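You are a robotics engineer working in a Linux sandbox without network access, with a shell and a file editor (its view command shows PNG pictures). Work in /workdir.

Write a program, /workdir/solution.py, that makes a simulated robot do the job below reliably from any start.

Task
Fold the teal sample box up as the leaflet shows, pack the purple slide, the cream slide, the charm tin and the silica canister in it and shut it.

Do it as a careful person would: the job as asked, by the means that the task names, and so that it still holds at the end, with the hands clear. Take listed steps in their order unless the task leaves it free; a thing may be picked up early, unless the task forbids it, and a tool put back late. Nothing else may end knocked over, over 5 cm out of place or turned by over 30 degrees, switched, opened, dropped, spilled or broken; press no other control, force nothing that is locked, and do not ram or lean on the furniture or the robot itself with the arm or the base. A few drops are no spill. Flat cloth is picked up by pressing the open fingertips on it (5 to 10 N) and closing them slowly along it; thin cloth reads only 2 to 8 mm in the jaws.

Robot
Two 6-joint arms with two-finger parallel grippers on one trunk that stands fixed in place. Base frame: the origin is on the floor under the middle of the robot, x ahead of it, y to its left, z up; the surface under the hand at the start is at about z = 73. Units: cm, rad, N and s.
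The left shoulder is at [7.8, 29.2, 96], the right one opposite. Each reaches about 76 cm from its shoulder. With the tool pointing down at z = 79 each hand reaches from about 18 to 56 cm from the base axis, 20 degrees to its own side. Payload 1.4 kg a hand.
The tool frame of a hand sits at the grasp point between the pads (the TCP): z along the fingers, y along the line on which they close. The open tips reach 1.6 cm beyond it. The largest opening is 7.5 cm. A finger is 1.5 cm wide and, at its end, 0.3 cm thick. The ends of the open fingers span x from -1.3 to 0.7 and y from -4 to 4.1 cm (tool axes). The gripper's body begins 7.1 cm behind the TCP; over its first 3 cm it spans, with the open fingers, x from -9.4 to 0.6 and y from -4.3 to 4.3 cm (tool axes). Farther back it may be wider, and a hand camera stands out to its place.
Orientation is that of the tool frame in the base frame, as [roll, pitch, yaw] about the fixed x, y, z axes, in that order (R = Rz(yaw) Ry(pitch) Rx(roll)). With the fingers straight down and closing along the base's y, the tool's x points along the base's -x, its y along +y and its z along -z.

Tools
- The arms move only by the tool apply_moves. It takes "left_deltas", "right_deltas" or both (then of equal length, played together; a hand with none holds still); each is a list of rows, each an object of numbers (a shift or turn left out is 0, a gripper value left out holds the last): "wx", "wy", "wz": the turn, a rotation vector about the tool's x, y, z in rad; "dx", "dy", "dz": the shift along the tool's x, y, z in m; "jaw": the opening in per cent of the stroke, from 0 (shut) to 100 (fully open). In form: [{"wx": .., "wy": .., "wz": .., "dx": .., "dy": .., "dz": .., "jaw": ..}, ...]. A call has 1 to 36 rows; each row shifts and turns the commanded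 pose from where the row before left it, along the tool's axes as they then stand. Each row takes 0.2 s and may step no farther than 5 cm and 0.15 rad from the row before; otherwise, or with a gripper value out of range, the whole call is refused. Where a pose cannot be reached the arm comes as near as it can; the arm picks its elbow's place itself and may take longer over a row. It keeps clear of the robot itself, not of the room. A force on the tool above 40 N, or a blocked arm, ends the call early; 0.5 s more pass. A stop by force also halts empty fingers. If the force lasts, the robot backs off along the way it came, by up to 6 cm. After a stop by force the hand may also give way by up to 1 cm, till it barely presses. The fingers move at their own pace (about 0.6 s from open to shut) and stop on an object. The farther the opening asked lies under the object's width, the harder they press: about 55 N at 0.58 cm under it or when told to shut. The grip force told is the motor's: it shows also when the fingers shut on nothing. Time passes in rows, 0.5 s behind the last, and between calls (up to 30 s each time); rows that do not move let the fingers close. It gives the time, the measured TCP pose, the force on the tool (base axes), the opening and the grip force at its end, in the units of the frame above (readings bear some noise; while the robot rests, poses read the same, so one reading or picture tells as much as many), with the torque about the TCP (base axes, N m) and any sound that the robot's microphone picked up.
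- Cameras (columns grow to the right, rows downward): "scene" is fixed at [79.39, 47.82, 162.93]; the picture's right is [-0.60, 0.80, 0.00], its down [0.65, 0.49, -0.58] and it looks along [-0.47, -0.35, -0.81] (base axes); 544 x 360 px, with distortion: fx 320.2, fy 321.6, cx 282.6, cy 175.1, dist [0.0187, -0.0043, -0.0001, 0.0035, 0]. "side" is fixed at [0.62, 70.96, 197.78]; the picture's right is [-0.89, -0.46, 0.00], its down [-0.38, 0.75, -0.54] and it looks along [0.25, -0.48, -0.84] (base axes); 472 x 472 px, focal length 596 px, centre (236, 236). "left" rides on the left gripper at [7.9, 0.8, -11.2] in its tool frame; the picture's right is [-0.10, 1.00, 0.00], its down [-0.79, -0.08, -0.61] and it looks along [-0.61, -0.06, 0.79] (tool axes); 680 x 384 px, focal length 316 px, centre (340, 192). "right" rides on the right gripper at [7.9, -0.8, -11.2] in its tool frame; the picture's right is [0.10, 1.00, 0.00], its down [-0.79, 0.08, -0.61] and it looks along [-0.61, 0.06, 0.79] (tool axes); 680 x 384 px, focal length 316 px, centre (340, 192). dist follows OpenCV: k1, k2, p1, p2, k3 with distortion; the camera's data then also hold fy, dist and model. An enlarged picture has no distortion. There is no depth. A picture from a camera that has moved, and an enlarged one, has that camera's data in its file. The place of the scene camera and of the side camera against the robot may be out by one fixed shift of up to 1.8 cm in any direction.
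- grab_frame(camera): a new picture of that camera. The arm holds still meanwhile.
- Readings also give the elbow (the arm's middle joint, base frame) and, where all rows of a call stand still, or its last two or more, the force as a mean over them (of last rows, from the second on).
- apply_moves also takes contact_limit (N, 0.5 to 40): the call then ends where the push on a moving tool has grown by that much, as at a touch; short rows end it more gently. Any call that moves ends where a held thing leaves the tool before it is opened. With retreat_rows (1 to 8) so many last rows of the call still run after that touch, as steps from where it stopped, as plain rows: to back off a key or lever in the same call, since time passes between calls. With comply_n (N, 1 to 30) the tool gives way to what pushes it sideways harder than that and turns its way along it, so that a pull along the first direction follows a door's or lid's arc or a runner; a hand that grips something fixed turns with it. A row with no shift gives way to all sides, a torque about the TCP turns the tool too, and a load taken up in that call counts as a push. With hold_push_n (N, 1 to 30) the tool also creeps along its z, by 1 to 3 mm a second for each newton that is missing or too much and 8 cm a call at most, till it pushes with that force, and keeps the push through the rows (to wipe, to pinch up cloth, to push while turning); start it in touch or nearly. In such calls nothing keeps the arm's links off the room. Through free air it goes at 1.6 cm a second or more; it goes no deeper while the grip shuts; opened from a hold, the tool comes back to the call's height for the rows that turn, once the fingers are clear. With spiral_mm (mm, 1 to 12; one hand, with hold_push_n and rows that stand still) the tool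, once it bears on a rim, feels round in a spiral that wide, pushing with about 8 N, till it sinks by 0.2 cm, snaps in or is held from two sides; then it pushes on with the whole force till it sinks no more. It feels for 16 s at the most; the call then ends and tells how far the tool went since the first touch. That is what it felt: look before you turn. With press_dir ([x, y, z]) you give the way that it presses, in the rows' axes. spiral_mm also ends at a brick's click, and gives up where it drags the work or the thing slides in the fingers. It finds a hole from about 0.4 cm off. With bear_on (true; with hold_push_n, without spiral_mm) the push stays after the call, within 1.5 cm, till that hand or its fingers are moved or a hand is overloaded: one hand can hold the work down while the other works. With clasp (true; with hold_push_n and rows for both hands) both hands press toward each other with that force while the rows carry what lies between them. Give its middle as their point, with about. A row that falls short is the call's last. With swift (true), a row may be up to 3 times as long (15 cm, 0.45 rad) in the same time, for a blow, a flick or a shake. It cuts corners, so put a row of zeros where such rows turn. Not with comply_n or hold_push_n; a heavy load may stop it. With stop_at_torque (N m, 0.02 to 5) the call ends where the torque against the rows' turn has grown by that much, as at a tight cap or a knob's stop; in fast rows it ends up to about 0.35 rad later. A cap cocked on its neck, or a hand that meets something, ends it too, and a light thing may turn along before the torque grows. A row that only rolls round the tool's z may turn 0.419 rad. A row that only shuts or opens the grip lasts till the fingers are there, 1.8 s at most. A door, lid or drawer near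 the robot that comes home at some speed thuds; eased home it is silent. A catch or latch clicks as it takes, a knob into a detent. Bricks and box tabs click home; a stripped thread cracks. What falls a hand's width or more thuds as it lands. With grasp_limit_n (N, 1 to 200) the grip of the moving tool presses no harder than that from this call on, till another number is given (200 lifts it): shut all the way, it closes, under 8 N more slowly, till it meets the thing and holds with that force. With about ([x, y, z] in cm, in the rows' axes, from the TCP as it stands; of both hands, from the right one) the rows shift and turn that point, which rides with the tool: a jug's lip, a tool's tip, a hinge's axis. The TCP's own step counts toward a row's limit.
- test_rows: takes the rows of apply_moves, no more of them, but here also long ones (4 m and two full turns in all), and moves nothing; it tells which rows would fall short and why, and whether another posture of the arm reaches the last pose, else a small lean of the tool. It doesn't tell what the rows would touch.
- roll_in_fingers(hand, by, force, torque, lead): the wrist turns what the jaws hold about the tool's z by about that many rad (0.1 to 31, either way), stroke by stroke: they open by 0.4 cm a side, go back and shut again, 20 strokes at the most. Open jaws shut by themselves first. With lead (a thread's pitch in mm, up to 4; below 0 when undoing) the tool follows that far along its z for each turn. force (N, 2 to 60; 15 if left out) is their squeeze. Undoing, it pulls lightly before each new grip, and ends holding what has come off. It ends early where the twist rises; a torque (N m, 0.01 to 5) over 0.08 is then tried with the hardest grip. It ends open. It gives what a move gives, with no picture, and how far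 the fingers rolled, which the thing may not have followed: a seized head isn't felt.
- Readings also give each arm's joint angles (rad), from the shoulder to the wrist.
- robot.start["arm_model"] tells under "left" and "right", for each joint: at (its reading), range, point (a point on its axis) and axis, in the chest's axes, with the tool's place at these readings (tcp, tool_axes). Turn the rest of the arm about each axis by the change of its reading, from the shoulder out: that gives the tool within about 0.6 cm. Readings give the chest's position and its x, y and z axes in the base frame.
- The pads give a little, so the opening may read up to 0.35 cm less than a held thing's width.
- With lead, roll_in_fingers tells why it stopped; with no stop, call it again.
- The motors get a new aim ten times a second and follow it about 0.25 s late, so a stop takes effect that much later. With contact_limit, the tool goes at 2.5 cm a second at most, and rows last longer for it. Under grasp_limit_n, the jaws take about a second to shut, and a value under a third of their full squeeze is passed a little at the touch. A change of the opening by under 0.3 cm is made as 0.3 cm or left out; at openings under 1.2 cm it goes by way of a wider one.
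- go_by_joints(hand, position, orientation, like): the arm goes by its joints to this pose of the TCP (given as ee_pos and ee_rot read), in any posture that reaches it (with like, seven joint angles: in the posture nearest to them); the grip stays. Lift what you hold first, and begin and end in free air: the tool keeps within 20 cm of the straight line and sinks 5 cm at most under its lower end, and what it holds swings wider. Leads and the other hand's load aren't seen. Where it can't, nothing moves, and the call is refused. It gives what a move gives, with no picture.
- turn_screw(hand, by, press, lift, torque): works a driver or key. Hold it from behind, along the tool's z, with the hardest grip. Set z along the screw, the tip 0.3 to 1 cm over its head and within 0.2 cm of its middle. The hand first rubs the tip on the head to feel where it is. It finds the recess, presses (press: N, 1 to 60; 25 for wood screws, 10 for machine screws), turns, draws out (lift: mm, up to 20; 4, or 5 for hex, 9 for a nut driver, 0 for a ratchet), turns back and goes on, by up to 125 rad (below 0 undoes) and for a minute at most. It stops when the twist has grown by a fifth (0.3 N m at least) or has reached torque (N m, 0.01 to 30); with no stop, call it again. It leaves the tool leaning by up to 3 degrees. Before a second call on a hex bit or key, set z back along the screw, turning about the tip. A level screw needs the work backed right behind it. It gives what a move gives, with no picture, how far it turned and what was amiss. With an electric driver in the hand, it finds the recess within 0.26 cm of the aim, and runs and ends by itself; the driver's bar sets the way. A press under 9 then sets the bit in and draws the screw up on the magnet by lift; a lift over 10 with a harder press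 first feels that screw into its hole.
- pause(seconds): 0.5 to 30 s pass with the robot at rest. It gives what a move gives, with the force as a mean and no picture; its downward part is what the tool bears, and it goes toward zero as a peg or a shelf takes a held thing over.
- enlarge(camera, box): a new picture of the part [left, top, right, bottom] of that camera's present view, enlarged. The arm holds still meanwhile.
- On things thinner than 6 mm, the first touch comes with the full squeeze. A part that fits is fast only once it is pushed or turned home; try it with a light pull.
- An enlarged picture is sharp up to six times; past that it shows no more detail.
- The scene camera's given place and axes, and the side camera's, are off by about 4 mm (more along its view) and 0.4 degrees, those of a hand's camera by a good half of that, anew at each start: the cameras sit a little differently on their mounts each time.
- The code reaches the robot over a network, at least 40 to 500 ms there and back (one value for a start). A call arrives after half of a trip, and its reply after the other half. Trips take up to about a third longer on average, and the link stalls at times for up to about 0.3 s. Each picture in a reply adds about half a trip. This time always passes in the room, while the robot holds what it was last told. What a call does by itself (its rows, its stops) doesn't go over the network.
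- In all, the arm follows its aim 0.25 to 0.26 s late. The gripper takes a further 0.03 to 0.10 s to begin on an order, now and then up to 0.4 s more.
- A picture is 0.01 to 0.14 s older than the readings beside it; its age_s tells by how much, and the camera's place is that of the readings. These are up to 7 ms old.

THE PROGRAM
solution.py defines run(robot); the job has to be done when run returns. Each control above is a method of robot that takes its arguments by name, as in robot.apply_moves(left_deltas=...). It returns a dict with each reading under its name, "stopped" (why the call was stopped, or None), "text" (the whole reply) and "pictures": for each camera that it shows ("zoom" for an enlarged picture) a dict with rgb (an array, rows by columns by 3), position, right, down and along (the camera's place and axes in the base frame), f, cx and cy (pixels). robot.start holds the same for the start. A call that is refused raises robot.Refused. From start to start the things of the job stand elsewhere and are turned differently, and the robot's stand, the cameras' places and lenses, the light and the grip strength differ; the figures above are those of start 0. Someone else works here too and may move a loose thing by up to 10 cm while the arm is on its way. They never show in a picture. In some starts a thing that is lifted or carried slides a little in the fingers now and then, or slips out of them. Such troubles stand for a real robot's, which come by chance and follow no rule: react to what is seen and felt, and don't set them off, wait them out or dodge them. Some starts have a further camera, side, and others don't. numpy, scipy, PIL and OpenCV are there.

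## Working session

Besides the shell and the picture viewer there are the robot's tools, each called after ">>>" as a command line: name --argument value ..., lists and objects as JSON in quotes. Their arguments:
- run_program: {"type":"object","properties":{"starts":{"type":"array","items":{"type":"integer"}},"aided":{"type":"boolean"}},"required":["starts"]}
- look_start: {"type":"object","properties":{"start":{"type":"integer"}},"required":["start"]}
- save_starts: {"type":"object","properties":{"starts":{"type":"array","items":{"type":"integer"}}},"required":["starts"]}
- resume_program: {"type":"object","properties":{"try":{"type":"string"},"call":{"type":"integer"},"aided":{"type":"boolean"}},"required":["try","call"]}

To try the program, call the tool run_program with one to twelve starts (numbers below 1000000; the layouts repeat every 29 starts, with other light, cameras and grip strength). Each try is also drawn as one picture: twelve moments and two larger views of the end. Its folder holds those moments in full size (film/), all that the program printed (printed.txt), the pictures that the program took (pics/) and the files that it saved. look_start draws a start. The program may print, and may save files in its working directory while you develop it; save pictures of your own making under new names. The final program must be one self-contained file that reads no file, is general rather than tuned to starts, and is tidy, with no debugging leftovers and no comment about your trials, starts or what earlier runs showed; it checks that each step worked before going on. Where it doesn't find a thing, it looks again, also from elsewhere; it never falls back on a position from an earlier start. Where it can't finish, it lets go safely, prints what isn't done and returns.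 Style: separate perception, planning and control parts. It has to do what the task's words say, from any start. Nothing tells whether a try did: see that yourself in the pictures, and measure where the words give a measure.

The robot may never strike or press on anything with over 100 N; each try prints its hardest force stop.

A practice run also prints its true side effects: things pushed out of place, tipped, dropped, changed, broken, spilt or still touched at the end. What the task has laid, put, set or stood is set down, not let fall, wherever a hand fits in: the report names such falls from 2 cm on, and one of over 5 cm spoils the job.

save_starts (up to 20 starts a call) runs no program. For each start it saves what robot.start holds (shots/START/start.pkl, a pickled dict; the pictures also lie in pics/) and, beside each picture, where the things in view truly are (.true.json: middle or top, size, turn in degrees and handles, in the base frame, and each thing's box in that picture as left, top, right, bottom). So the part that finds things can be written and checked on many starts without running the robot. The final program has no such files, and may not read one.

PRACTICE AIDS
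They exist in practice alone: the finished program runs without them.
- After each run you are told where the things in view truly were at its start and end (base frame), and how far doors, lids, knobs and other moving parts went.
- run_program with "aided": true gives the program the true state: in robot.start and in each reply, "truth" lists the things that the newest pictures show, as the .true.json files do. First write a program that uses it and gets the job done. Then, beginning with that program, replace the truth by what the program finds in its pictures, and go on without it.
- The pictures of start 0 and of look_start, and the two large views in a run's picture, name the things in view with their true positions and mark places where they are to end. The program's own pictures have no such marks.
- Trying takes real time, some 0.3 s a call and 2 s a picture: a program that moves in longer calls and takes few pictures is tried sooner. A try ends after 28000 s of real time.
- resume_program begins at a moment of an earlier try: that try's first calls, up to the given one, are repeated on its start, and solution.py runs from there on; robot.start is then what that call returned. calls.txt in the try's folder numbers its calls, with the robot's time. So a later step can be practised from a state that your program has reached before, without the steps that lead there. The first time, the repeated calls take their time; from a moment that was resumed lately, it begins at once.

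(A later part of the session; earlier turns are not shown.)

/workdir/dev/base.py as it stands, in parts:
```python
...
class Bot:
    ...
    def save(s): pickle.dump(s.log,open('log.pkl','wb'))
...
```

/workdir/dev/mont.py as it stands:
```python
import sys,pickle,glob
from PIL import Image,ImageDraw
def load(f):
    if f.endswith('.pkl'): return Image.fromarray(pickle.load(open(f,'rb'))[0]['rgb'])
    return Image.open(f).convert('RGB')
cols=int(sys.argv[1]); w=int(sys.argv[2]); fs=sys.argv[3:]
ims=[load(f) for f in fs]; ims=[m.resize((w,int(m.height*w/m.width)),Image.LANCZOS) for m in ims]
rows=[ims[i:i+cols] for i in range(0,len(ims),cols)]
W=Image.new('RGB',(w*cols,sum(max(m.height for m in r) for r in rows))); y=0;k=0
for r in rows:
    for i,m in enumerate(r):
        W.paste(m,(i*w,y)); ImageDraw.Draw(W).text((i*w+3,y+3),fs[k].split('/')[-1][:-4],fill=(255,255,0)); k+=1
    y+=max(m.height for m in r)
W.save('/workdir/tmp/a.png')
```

View /workdir/runs/140_start1181/film.png

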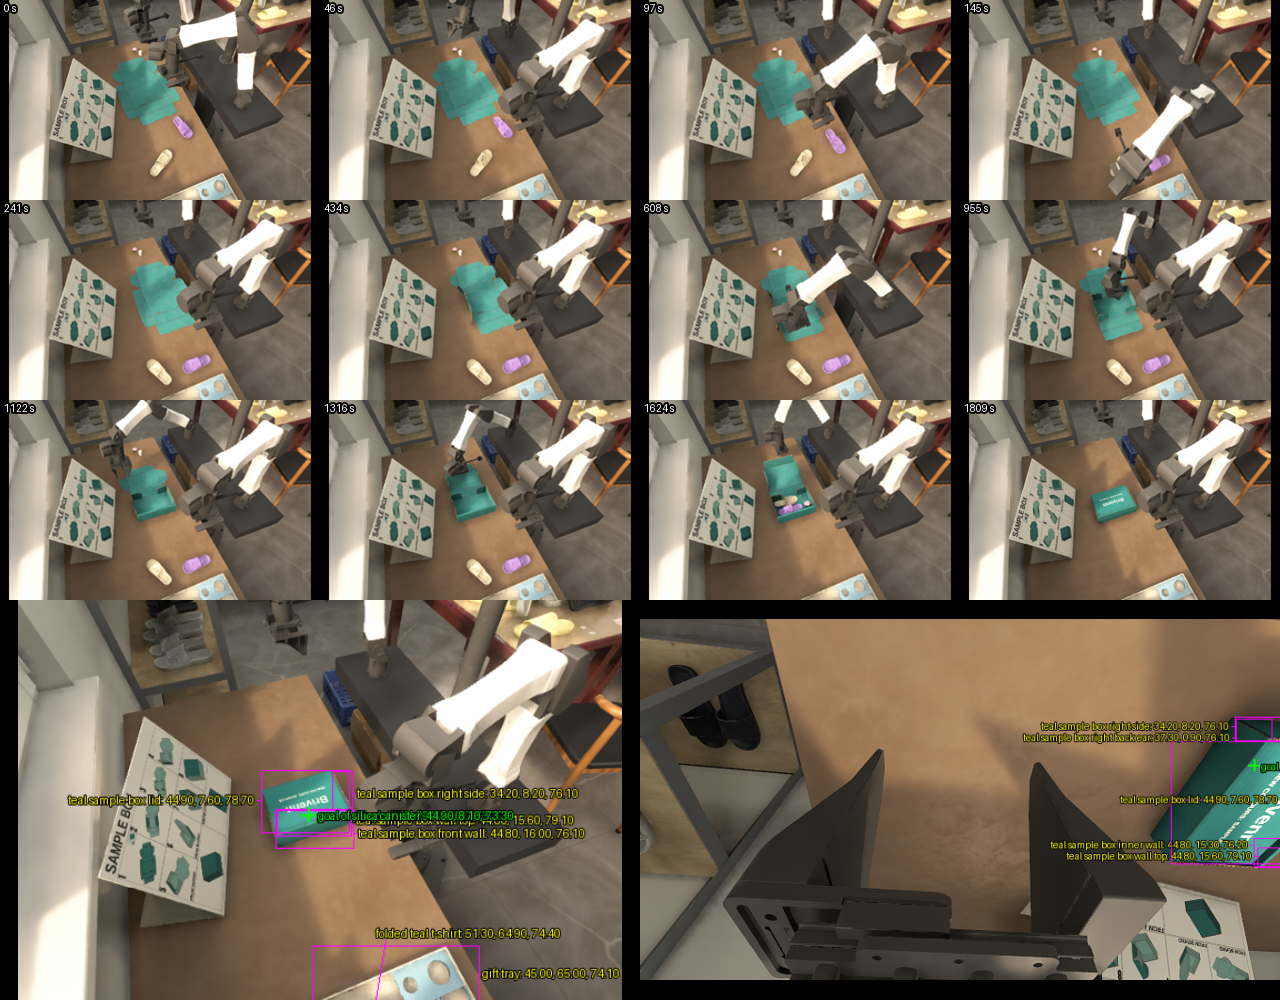

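```bash
cd /workdir && python -c "
from PIL import Image
im=Image.open('runs/140_start1181/film/10_1624s.png'); print(im.size)
w,h=im.size
im.crop((int(w*.33),int(h*.25),int(w*.65),int(h*.68))).resize((870,775),Image.LANCZOS).save('tmp/b.png')
"; python dev/mont.py 3 440 $(ls runs/140_start1181/pics/*.png | tail -21 | head -12)
```

```text
(640, 400)
```

View /workdir/tmp/b.png

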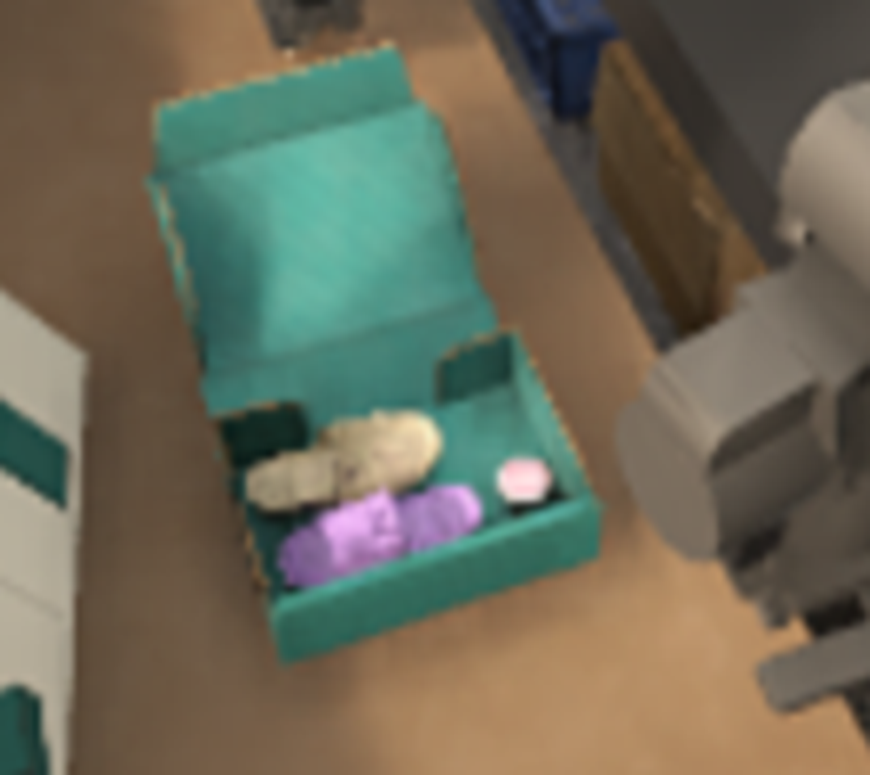

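View /workdir/tmp/a.png

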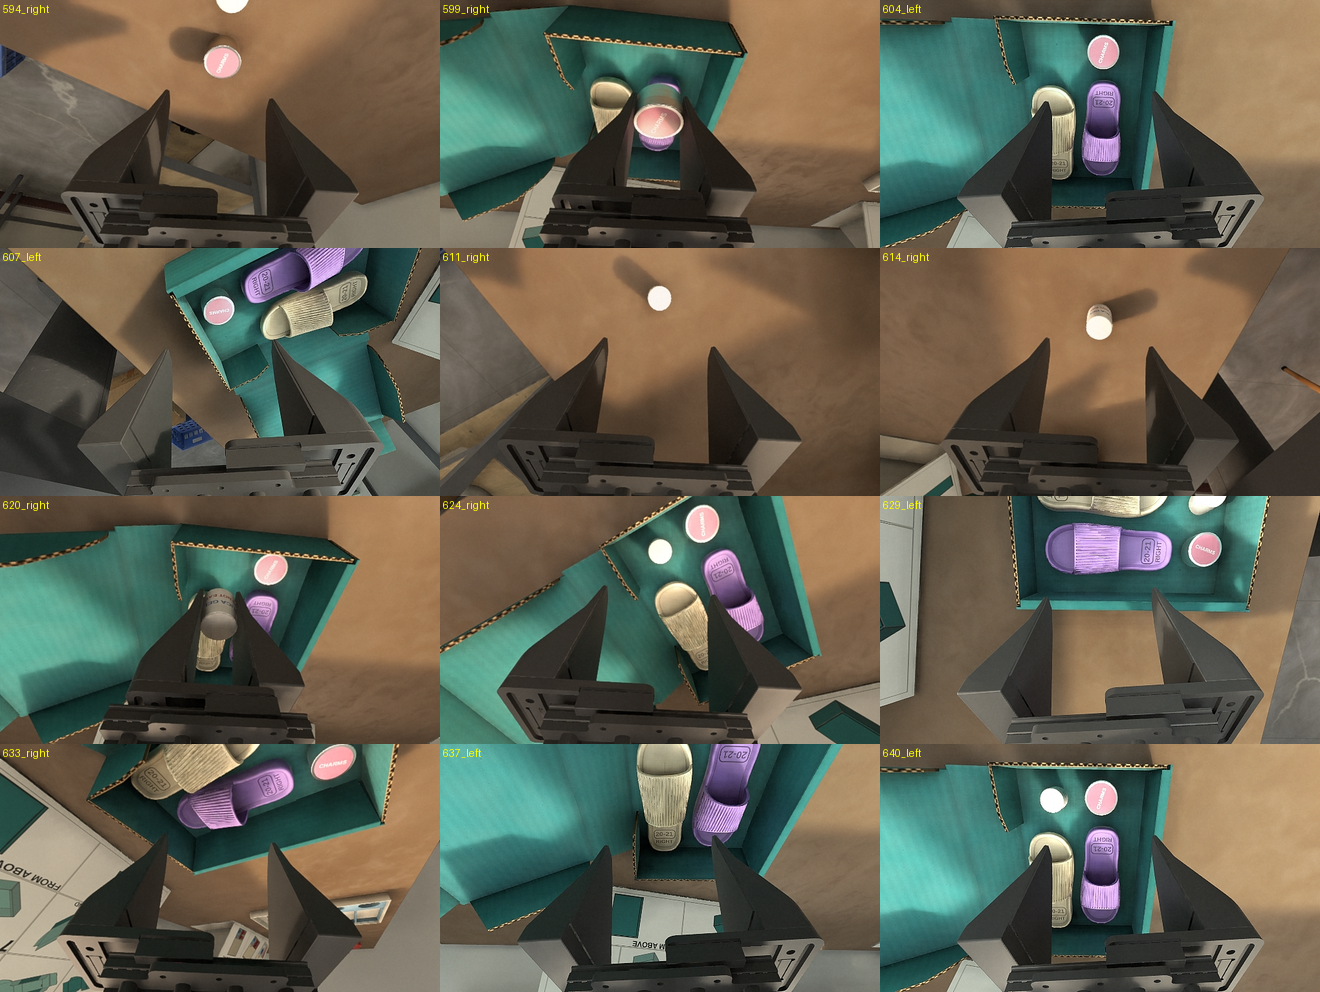

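>>> run_program --starts '[1167,1171,1178,1182,1184,1188]' --aided false

```text
start 1167: the program ran to its end; ended at 1853 s after 633 calls; force stops 0; side effects: none; picture: runs/141_start1167/film.png
truly, at the start (base frame, cm): teal sample box middle [51.7, 7.7, 73.1], turned 160.0 degrees; purple slide middle [67.0, 48.1, 75.2], turned -82.0 degrees; teal sample box inside top [51.6, 7.5, 73.3], turned 160.0 degrees; cream slide middle [45.1, 38.8, 75.2], turned 104.0 degrees; charm tin middle [68.0, -30.0, 74.1], turned -22.0 degrees; silica canister middle [55.0, -36.5, 74.5], turned -144.0 degrees; teal sample box lid flap middle [41.5, -20.9, 73.1], turned to -0.0 degrees (shut 90.0, open 0.0); teal sample box right front ear middle [42.3, 21.9, 73.1], turned to -0.0 degrees (shut 90.0, open 0.0); teal sample box lid middle [44.7, -11.8, 73.1], turned to 0.0 degrees (shut 90.0, open 0.0); teal sample box left lid wing middle [56.4, -16.3, 73.1], turned to 0.0 degrees (shut 90.0, open 0.0)
truly, at the end (base frame, cm): teal sample box middle [47.3, 6.2, 73.1], turned 178.0 degrees; purple slide middle [50.1, 8.2, 75.5], turned -93.0 degrees; teal sample box inside top [47.3, 6.0, 73.3], turned 178.0 degrees; cream slide middle [49.5, 2.1, 75.5], turned 87.0 degrees; charm tin middle [40.2, 8.2, 74.4], turned -113.0 degrees; silica canister middle [39.7, 3.2, 74.8], turned -40.0 degrees; teal sample box wall top middle [47.5, 13.5, 79.1], turned to 84.3 degrees (shut 90.0, open 0.0); teal sample box front wall middle [47.5, 13.8, 76.1], turned to 89.6 degrees (shut 90.0, open 0.0); teal sample box inner wall middle [47.5, 13.1, 76.2], turned to 95.0 degrees (shut 90.0, open 0.0); teal sample box lid flap middle [47.5, 12.7, 75.9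], turned to 85.2 degrees (shut 90.0, open 0.0); teal sample box right side middle [36.7, 6.5, 76.1], turned to 89.7 degrees (shut 90.0, open 0.0); teal sample box right lid wing middle [37.2, 6.0, 76.5], turned to 92.6 degrees (shut 90.0, open 0.0); teal sample box left front ear middle [55.2, 13.3, 76.1], turned to 89.6 degrees (shut 90.0, open 0.0); teal sample box lid middle [47.3, 5.5, 78.7], turned to 94.6 degrees (shut 90.0, open 0.0); teal sample box right back ear middle [39.4, -0.9, 76.1], turned to 89.8 degrees (shut 90.0, open 0.0); teal sample box back wall middle [47.1, -1.6, 76.1], turned to 88.0 degrees (shut 90.0, open 0.0)
truly, parts that move: teal sample box lid flap turns from 90 (shut) to 0 (open) degrees: -0 at the start, -0 to 103.8 on the way, 85.2 at the end; teal sample box right front ear turns from 90 (shut) to 0 (open) degrees: -0 at the start, -12.3 to 172 on the way, 89.6 at the end; teal sample box lid turns from 90 (shut) to 0 (open) degrees: 0 at the start, -0.7 to 94.6 on the way, 94.6 at the end; teal sample box left lid wing turns from 90 (shut) to 0 (open) degrees: 0 at the start, 0 to 172 on the way, 94.1 at the end; teal sample box right lid wing turns from 90 (shut) to 0 (open) degrees: 0 at the start, 0 to 171 on the way, 92.6 at the end; teal sample box right side turns from 90 (shut) to 0 (open) degrees: 0 at the start, 0 to 139.4 on the way, 89.7 at the end; teal sample box right back ear turns from 90 (shut) to 0 (open) degrees: 0 at the start, -12.4 to 172 on the way, 89.8 at the end; teal sample box back wall turns from 90 (shut) to 0 (open) degrees: -0 at the start, -0.1 to 90.5 on the way, 88 at the end
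The box is folded, packed and shut.

start 1171: the program ran to its end; ended at 1878 s after 652 calls; force stops 0; side effects: none; picture: runs/141_start1171/film.png
truly, at the start (base frame, cm): teal sample box middle [49.9, 10.1, 73.1], turned 158.0 degrees; purple slide middle [46.6, 49.1, 75.2], turned 26.0 degrees; teal sample box inside top [49.9, 10.0, 73.3], turned 158.0 degrees; cream slide middle [71.4, 46.0, 75.2], turned -132.0 degrees; charm tin middle [66.8, -7.3, 74.1], turned 130.0 degrees; silica canister middle [73.4, -11.3, 74.5], turned -54.0 degrees; teal sample box lid flap middle [38.4, -18.0, 73.1], turned to 0.0 degrees (shut 90.0, open 0.0); teal sample box left lid wing middle [53.5, -14.1, 73.1], turned to 0.0 degrees (shut 90.0, open 0.0); teal sample box lid middle [42.1, -9.1, 73.1], turned to -0.0 degrees (shut 90.0, open 0.0); teal sample box right front ear middle [41.2, 24.8, 73.1], turned to -0.0 degrees (shut 90.0, open 0.0)
truly, at the end (base frame, cm): teal sample box middle [45.9, 7.2, 73.1], turned -178.0 degrees; purple slide middle [47.9, 9.7, 75.5], turned -91.0 degrees; teal sample box inside top [45.9, 7.1, 73.3], turned -178.0 degrees; cream slide middle [48.1, 3.2, 75.5], turned 86.0 degrees; charm tin middle [38.8, 9.3, 74.4], turned -168.0 degrees; silica canister middle [38.6, 4.4, 74.8], turned -21.0 degrees; teal sample box right front ear middle [37.9, 14.3, 76.1], turned to 89.6 degrees (shut 90.0, open 0.0); teal sample box wall top middle [45.6, 14.6, 79.1], turned to 88.8 degrees (shut 90.0, open 0.0); teal sample box front wall middle [45.6, 14.9, 76.1], turned to 89.6 degrees (shut 90.0, open 0.0); teal sample box inner wall middle [45.6, 14.2, 76.2], turned to 91.2 degrees (shut 90.0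, open 0.0); teal sample box lid flap middle [45.6, 13.8, 75.9], turned to 84.4 degrees (shut 90.0, open 0.0); teal sample box right side middle [35.3, 6.8, 76.1], turned to 90.2 degrees (shut 90.0, open 0.0); teal sample box right lid wing middle [35.9, 6.4, 76.5], turned to 93.4 degrees (shut 90.0, open 0.0); teal sample box left front ear middle [53.3, 14.9, 76.1], turned to 89.6 degrees (shut 90.0, open 0.0); teal sample box lid middle [45.9, 6.5, 78.7], turned to 94.6 degrees (shut 90.0, open 0.0); teal sample box right back ear middle [38.5, -0.4, 76.1], turned to 89.5 degrees (shut 90.0, open 0.0)
truly, parts that move: teal sample box lid flap turns from 90 (shut) to 0 (open) degrees: 0 at the start, 0 to 103.5 on the way, 84.4 at the end; teal sample box left lid wing turns from 90 (shut) to 0 (open) degrees: 0 at the start, 0 to 168.5 on the way, 92 at the end; teal sample box lid turns from 90 (shut) to 0 (open) degrees: -0 at the start, -0.9 to 94.6 on the way, 94.6 at the end; teal sample box right front ear turns from 90 (shut) to 0 (open) degrees: -0 at the start, -46.5 to 172 on the way, 89.6 at the end; teal sample box right lid wing turns from 90 (shut) to 0 (open) degrees: 0 at the start, 0 to 172 on the way, 93.4 at the end; teal sample box right side turns from 90 (shut) to 0 (open) degrees: -0 at the start, -0 to 152.2 on the way, 90.2 at the end; teal sample box right back ear turns from 90 (shut) to 0 (open) degrees: 0 at the start, -46.8 to 172 on the way, 89.5 at the end; teal sample box back wall turns from 90 (shut) to 0 (open) degrees: -0 at the start, -0.1 to 90.5 on the way, 88 at the end
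The box is folded, packed and shut.

start 1178: the program ran to its end; ended at 2155 s after 722 calls; force stops 1, the hardest at 40 N; side effects: none; picture: runs/141_start1178/film.png
truly, at the start (base frame, cm): teal sample box middle [50.0, -9.1, 73.1], turned -17.0 degrees; purple slide middle [35.0, 34.2, 75.2], turned -167.0 degrees; teal sample box inside top [50.1, -8.9, 73.3], turned -17.0 degrees; cream slide middle [45.6, 29.7, 75.2], turned 161.0 degrees; charm tin middle [57.7, -43.4, 74.1], turned -103.0 degrees; silica canister middle [47.7, -42.6, 74.5], turned -82.0 degrees; teal sample box inner wall middle [45.1, -25.5, 73.1], turned to -0.0 degrees (shut 90.0, open 0.0); teal sample box wall top middle [46.0, -22.4, 73.1], turned to -0.0 degrees (shut 90.0, open 0.0); gift tray middle [45.0, 55.0, 74.1], turned -90.0 degrees; teal sample box front wall middle [47.0, -19.3, 73.1], turned to -0.0 degrees (shut 90.0, open 0.0); teal sample box left front ear middle [34.1, -15.0, 73.1], turned to -0.0 degrees (shut 90.0, open 0.0); folded teal t-shirt middle [51.3, 54.9, 74.4], turned -91.0 degrees; teal sample box right front ear middle [60.1, -22.9, 73.1], turned to -0.0 degrees (shut 90.0, open 0.0); teal sample box left side middle [37.0, -5.2, 73.1], turned to 0.0 degrees (shut 90.0, open 0.0); teal sample box right side middle [63.1, -13.0, 73.1], turned to 0.0 degrees (shut 90.0, open 0.0); teal sample box back wall middle [53.1, 1.1, 73.1], turned to -0.0 degrees (shut 90.0, open 0.0)
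truly, at the end (base frame, cm): teal sample box middle [44.1, -8.5, 73.1], turned 0.0 degrees; purple slide middle [46.5, -10.9, 75.5], turned -92.0 degrees; teal sample box inside top [44.1, -8.4, 73.3], turned 0.0 degrees; charm tin middle [36.2, -11.5, 74.4], turned 34.0 degrees; silica canister middle [36.9, -5.8, 74.8], turned 10.0 degrees; teal sample box left front ear middle [36.4, -15.9, 76.1], turned to 89.6 degrees (shut 90.0, open 0.0); teal sample box wall top middle [44.2, -15.9, 79.1], turned to 86.1 degrees (shut 90.0, open 0.0); gift tray middle [45.0, 55.0, 74.1], turned -90.0 degrees; teal sample box front wall middle [44.2, -16.2, 76.1], turned to 89.5 degrees (shut 90.0, open 0.0); teal sample box inner wall middle [44.2, -15.5, 76.2], turned to 93.2 degrees (shut 90.0, open 0.0); teal sample box lid flap middle [44.2, -15.0, 76.0], turned to 85.5 degrees (shut 90.0, open 0.0); folded teal t-shirt middle [51.3, 54.9, 74.4], turned -91.0 degrees; teal sample box left side middle [33.5, -8.6, 76.1], turned to 89.6 degrees (shut 90.0, open 0.0); teal sample box left lid wing middle [34.1, -8.1, 76.5], turned to 94.2 degrees (shut 90.0, open 0.0); teal sample box right front ear middle [51.9, -15.8, 76.1], turned to 89.6 degrees (shut 90.0, open 0.0); teal sample box lid middle [44.1, -7.8, 78.8], turned to 94.3 degrees (shut 90.0, open 0.0)
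truly, parts that move: teal sample box inner wall turns from 90 (shut) to 0 (open) degrees: -0 at the start, -0 to 109.4 on the way, 93.2 at the end; teal sample box wall top turns from 90 (shut) to 0 (open) degrees: -0 at the start, -0.1 to 97.6 on the way, 86.1 at the end; teal sample box front wall turns from 90 (shut) to 0 (open) degrees: -0 at the start, -0.2 to 90.5 on the way, 89.5 at the end; teal sample box left front ear turns from 90 (shut) to 0 (open) degrees: -0 at the start, -11.5 to 172 on the way, 89.6 at the end; teal sample box right front ear turns from 90 (shut) to 0 (open) degrees: -0 at the start, -43.4 to 162.2 on the way, 89.6 at the end; teal sample box left side turns from 90 (shut) to 0 (open) degrees: 0 at the start, 0 to 139.1 on the way, 89.6 at the end; teal sample box right side turns from 90 (shut) to 0 (open) degrees: 0 at the start, 0 to 152.5 on the way, 90 at the end; teal sample box back wall turns from 90 (shut) to 0 (open) degrees: -0 at the start, -0.1 to 90.5 on the way, 88 at the end
The box is folded, packed and shut.

start 1182: the program ran to its end; ended at 1852 s after 628 calls; force stops 1, the hardest at 40 N; side effects: none; picture: runs/141_start1182/film.png
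truly, at the start (base frame, cm): teal sample box middle [32.4, 10.3, 73.1], turned 6.0 degrees; purple slide middle [30.4, 54.1, 75.2], turned 112.0 degrees; teal sample box inside top [32.4, 10.5, 73.3], turned 6.0 degrees; cream slide middle [53.0, 49.6, 75.2], turned 173.0 degrees; charm tin middle [44.8, -23.5, 74.1], turned -149.0 degrees; silica canister middle [51.3, -32.7, 74.5], turned -132.0 degrees; teal sample box lid middle [30.2, 30.9, 73.1], turned to 0.0 degrees (shut 90.0, open 0.0); teal sample box right lid wing middle [42.5, 32.6, 73.1], turned to 0.0 degrees (shut 90.0, open 0.0); teal sample box back wall middle [31.3, 20.9, 73.1], turned to -0.0 degrees (shut 90.0, open 0.0); teal sample box lid flap middle [29.2, 40.5, 73.1], turned to -0.0 degrees (shut 90.0, open 0.0); teal sample box right back ear middle [44.8, 22.0, 73.1], turned to 0.0 degrees (shut 90.0, open 0.0); teal sample box wall top middle [33.9, -3.5, 73.1], turned to -0.0 degrees (shut 90.0, open 0.0); teal sample box left front ear middle [19.9, -1.3, 73.1], turned to -0.0 degrees (shut 90.0, open 0.0); teal sample box inner wall middle [34.2, -6.7, 73.1], turned to -0.0 degrees (shut 90.0, open 0.0); teal sample box front wall middle [33.5, -0.2, 73.1], turned to -0.0 degrees (shut 90.0, open 0.0); teal sample box left lid wing middle [17.8, 30.0, 73.1], turned to 0.0 degrees (shut 90.0, open 0.0)
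truly, at the end (base frame, cm): teal sample box middle [41.7, -6.9, 73.1], turned -2.0 degrees; purple slide middle [43.3, -9.0, 75.5], turned 91.0 degrees; charm tin middle [34.0, -9.2, 74.4], turned -61.0 degrees; silica canister middle [34.1, -3.8, 74.8], turned -46.0 degrees; teal sample box wall top middle [41.5, -14.3, 79.1], turned to 81.6 degrees (shut 90.0, open 0.0); teal sample box left front ear middle [33.8, -14.0, 76.1], turned to 89.6 degrees (shut 90.0, open 0.0); teal sample box front wall middle [41.5, -14.6, 76.1], turned to 89.6 degrees (shut 90.0, open 0.0); teal sample box inner wall middle [41.5, -13.9, 76.2], turned to 98.3 degrees (shut 90.0, open 0.0); teal sample box lid flap middle [41.5, -13.5, 76.0], turned to 85.0 degrees (shut 90.0, open 0.0); teal sample box left side middle [31.1, -6.6, 76.1], turned to 89.6 degrees (shut 90.0, open 0.0); teal sample box left lid wing middle [31.7, -6.1, 76.5], turned to 93.4 degrees (shut 90.0, open 0.0); teal sample box lid middle [41.8, -6.2, 78.8], turned to 94.1 degrees (shut 90.0, open 0.0); teal sample box left back ear middle [34.3, 0.7, 76.1], turned to 89.5 degrees (shut 90.0, open 0.0); teal sample box right lid wing middle [51.8, -6.8, 76.5], turned to 93.9 degrees (shut 90.0, open 0.0); teal sample box right side middle [52.4, -7.3, 76.1], turned to 89.7 degrees (shut 90.0, open 0.0); teal sample box back wall middle [42.0, 0.8, 76.1], turned to 88.0 degrees (shut 90.0, open 0.0)
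truly, parts that move: teal sample box lid turns from 90 (shut) to 0 (open) degrees: 0 at the start, -1 to 94.1 on the way, 94.1 at the end; teal sample box right lid wing turns from 90 (shut) to 0 (open) degrees: 0 at the start, 0 to 172 on the way, 93.9 at the end; teal sample box back wall turns from 90 (shut) to 0 (open) degrees: -0 at the start, -1.5 to 90.5 on the way, 88 at the end; teal sample box lid flap turns from 90 (shut) to 0 (open) degrees: -0 at the start, -0 to 103 on the way, 85 at the end; teal sample box right back ear turns from 90 (shut) to 0 (open) degrees: 0 at the start, -41.5 to 170.4 on the way, 89.5 at the end; teal sample box wall top turns from 90 (shut) to 0 (open) degrees: -0 at the start, -0.3 to 81.6 on the way, 81.6 at the end; teal sample box left front ear turns from 90 (shut) to 0 (open) degrees: -0 at the start, -12.5 to 172 on the way, 89.6 at the end; teal sample box inner wall turns from 90 (shut) to 0 (open) degrees: -0 at the start, -0 to 109.4 on the way, 98.3 at the end
The box is folded, packed and shut.

start 1184: the program ran to its end; ended at 1855 s after 607 calls; force stops 0; side effects: none; picture: runs/141_start1184/film.png
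truly, at the start (base frame, cm): teal sample box middle [49.6, -11.7, 73.1], turned 162.0 degrees; purple slide middle [41.3, 21.5, 75.2], turned 32.0 degrees; teal sample box inside top [49.6, -11.9, 73.3], turned 162.0 degrees; cream slide middle [74.6, 25.9, 75.2], turned 168.0 degrees; charm tin middle [41.4, -53.6, 74.1], turned -27.0 degrees; silica canister middle [33.2, -47.2, 74.5], turned -21.0 degrees; teal sample box right front ear middle [39.8, 2.2, 73.1], turned to -0.0 degrees (shut 90.0, open 0.0); teal sample box right side middle [36.6, -7.6, 73.1], turned to 0.0 degrees (shut 90.0, open 0.0); teal sample box right lid wing middle [31.3, -28.0, 73.1], turned to 0.0 degrees (shut 90.0, open 0.0); teal sample box right back ear middle [33.5, -17.3, 73.1], turned to 0.0 degrees (shut 90.0, open 0.0); teal sample box lid middle [43.3, -31.5, 73.1], turned to 0.0 degrees (shut 90.0, open 0.0); teal sample box back wall middle [46.3, -21.9, 73.1], turned to -0.0 degrees (shut 90.0, open 0.0); teal sample box lid flap middle [40.3, -40.6, 73.1], turned to -0.0 degrees (shut 90.0, open 0.0); teal sample box front wall middle [52.9, -1.6, 73.1], turned to -0.0 degrees (shut 90.0, open 0.0); teal sample box wall top middle [53.9, 1.5, 73.1], turned to -0.0 degrees (shut 90.0, open 0.0); teal sample box inner wall middle [54.9, 4.6, 73.1], turned to -0.0 degrees (shut 90.0, open 0.0)
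truly, at the end (base frame, cm): teal sample box middle [42.7, 7.8, 73.1], turned 180.0 degrees; purple slide middle [45.3, 10.1, 75.5], turned 88.0 degrees; cream slide middle [45.4, 3.8, 75.5], turned 90.0 degrees; charm tin middle [35.4, 9.8, 74.4], turned 79.0 degrees; silica canister middle [35.3, 4.8, 74.8], turned 131.0 degrees; teal sample box right front ear middle [35.0, 15.2, 76.1], turned to 89.6 degrees (shut 90.0, open 0.0); teal sample box wall top middle [42.8, 15.1, 79.1], turned to 82.6 degrees (shut 90.0, open 0.0); teal sample box front wall middle [42.8, 15.5, 76.1], turned to 89.6 degrees (shut 90.0, open 0.0); teal sample box inner wall middle [42.8, 14.8, 76.2], turned to 96.7 degrees (shut 90.0, open 0.0); teal sample box lid flap middle [42.8, 14.3, 76.0], turned to 85.7 degrees (shut 90.0, open 0.0); teal sample box right side middle [32.1, 7.8, 76.1], turned to 89.6 degrees (shut 90.0, open 0.0); teal sample box right lid wing middle [32.7, 7.4, 76.5], turned to 94.2 degrees (shut 90.0, open 0.0); gift tray middle [50.0, 55.0, 74.1], turned -90.0 degrees; teal sample box left front ear middle [50.4, 15.1, 76.1], turned to 89.6 degrees (shut 90.0, open 0.0); teal sample box lid middle [42.7, 7.1, 78.8], turned to 94.1 degrees (shut 90.0, open 0.0); folded teal t-shirt middle [56.3, 54.9, 74.4], turned -91.0 degrees
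truly, parts that move: teal sample box right front ear turns from 90 (shut) to 0 (open) degrees: -0 at the start, -38.2 to 172 on the way, 89.6 at the end; teal sample box right side turns from 90 (shut) to 0 (open) degrees: 0 at the start, 0 to 135.5 on the way, 89.6 at the end; teal sample box right lid wing turns from 90 (shut) to 0 (open) degrees: 0 at the start, 0 to 172 on the way, 94.2 at the end; teal sample box right back ear turns from 90 (shut) to 0 (open) degrees: 0 at the start, -38.2 to 172 on the way, 89.5 at the end; teal sample box lid turns from 90 (shut) to 0 (open) degrees: 0 at the start, -0.8 to 94.1 on the way, 94.1 at the end; teal sample box back wall turns from 90 (shut) to 0 (open) degrees: -0 at the start, -0.1 to 90.5 on the way, 88 at the end; teal sample box lid flap turns from 90 (shut) to 0 (open) degrees: -0 at the start, -0 to 101.5 on the way, 85.7 at the end; teal sample box front wall turns from 90 (shut) to 0 (open) degrees: -0 at the start, -0.2 to 90.7 on the way, 89.6 at the end
The box is folded, packed and shut.

start 1188: the program ran to its end; ended at 1751 s after 578 calls; force stops 0; side effects: none; picture: runs/141_start1188/film.png
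truly, at the start (base frame, cm): teal sample box middle [49.2, 5.8, 73.1], turned 162.0 degrees; purple slide middle [72.9, 24.0, 75.2], turned 136.0 degrees; teal sample box inside top [49.1, 5.6, 73.3], turned 162.0 degrees; cream slide middle [74.1, 36.7, 75.2], turned 87.0 degrees; charm tin middle [48.6, -31.6, 74.1], turned -10.0 degrees; silica canister middle [61.7, -35.8, 74.5], turned 97.0 degrees; teal sample box right front ear middle [39.5, 19.8, 73.1], turned to -0.0 degrees (shut 90.0, open 0.0); teal sample box lid flap middle [39.6, -23.0, 73.1], turned to -0.0 degrees (shut 90.0, open 0.0); teal sample box lid middle [42.6, -13.9, 73.1], turned to -0.0 degrees (shut 90.0, open 0.0); teal sample box right side middle [36.3, 10.1, 73.1], turned to 0.0 degrees (shut 90.0, open 0.0); teal sample box right lid wing middle [30.7, -10.3, 73.1], turned to 0.0 degrees (shut 90.0, open 0.0); teal sample box back wall middle [45.8, -4.3, 73.1], turned to -0.0 degrees (shut 90.0, open 0.0); teal sample box front wall middle [52.5, 15.9, 73.1], turned to -0.0 degrees (shut 90.0, open 0.0); teal sample box right back ear middle [33.0, 0.3, 73.1], turned to 0.0 degrees (shut 90.0, open 0.0); teal sample box left lid wing middle [54.3, -18.1, 73.1], turned to 0.0 degrees (shut 90.0, open 0.0); teal sample box wall top middle [53.6, 19.0, 73.1], turned to -0.0 degrees (shut 90.0, open 0.0)
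truly, at the end (base frame, cm): teal sample box middle [43.4, 10.1, 73.1], turned -179.0 degrees; purple slide middle [45.9, 12.2, 75.5], turned 90.0 degrees; teal sample box inside top [43.4, 9.9, 73.3], turned -179.0 degrees; cream slide middle [45.9, 5.6, 75.5], turned 88.0 degrees; charm tin middle [36.5, 12.3, 74.4], turned 63.0 degrees; silica canister middle [36.1, 7.6, 74.8], turned 112.0 degrees; teal sample box right front ear middle [35.6, 17.3, 76.1], turned to 89.6 degrees (shut 90.0, open 0.0); teal sample box wall top middle [43.3, 17.5, 79.1], turned to 90.0 degrees (shut 90.0, open 0.0); teal sample box front wall middle [43.3, 17.8, 76.1], turned to 89.5 degrees (shut 90.0, open 0.0); teal sample box inner wall middle [43.3, 17.1, 76.1], turned to 89.4 degrees (shut 90.0, open 0.0); teal sample box lid flap middle [43.3, 16.6, 75.9], turned to 85.2 degrees (shut 90.0, open 0.0); teal sample box right side middle [32.8, 10.0, 76.1], turned to 90.3 degrees (shut 90.0, open 0.0); teal sample box right lid wing middle [33.4, 9.5, 76.5], turned to 94.9 degrees (shut 90.0, open 0.0); teal sample box left front ear middle [51.0, 17.5, 76.0], turned to 89.6 degrees (shut 90.0, open 0.0); teal sample box lid middle [43.4, 9.4, 78.7], turned to 94.6 degrees (shut 90.0, open 0.0); gift tray middle [50.0, 65.0, 74.1], turned -90.0 degrees
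truly, parts that move: teal sample box right front ear turns from 90 (shut) to 0 (open) degrees: -0 at the start, -35.6 to 172 on the way, 89.6 at the end; teal sample box lid flap turns from 90 (shut) to 0 (open) degrees: -0 at the start, -0 to 103.4 on the way, 85.2 at the end; teal sample box lid turns from 90 (shut) to 0 (open) degrees: -0 at the start, -1 to 94.6 on the way, 94.6 at the end; teal sample box right side turns from 90 (shut) to 0 (open) degrees: 0 at the start, 0 to 148.1 on the way, 90.3 at the end; teal sample box right lid wing turns from 90 (shut) to 0 (open) degrees: 0 at the start, 0 to 172 on the way, 94.9 at the end; teal sample box back wall turns from 90 (shut) to 0 (open) degrees: -0 at the start, -0.1 to 90.5 on the way, 87.7 at the end; teal sample box front wall turns from 90 (shut) to 0 (open) degrees: -0 at the start, -0.2 to 90.7 on the way, 89.5 at the end; teal sample box right back ear turns from 90 (shut) to 0 (open) degrees: 0 at the start, -36 to 172 on the way, 91.6 at the end
The box is folded, packed and shut.
```

```bash
cd /workdir && for s in 1178 1182; do echo == $s; ls runs/141_start$s/pics/*.png | tail -14 | xargs -n1 basename | tr '\n' ' '; echo; done; for r in 140_start1181 141_start1178 141_start1182; do echo == $r; head -3 runs/$r/calls.txt; grep -n -i -E "force|stop|left the|slip|thud" runs/$r/calls.txt | head -10; done
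```

```text
== 1178
716_right.png 721_right.png 726_right.png 729_right.png 733_left.png 737_right.png 740_right.png 745_right.png 748_left.png 756_right.png 767_right.png 771_right.png 775_right.png 781_left.png 
== 1182
617_right.png 622_right.png 628_left.png 633_right.png 636_right.png 639_right.png 643_left.png 649_right.png 652_left.png 660_right.png 669_right.png 672_right.png 678_right.png 682_left.png 
== 140_start1181
1 2.6 s apply_moves
2 4.8 s apply_moves
3 4.9 s grab_frame
== 141_start1178
1 2.3 s apply_moves
2 6.3 s apply_moves
3 6.5 s grab_frame
== 141_start1182
1 3.5 s apply_moves
2 6.1 s apply_moves
3 6.3 s grab_frame
```

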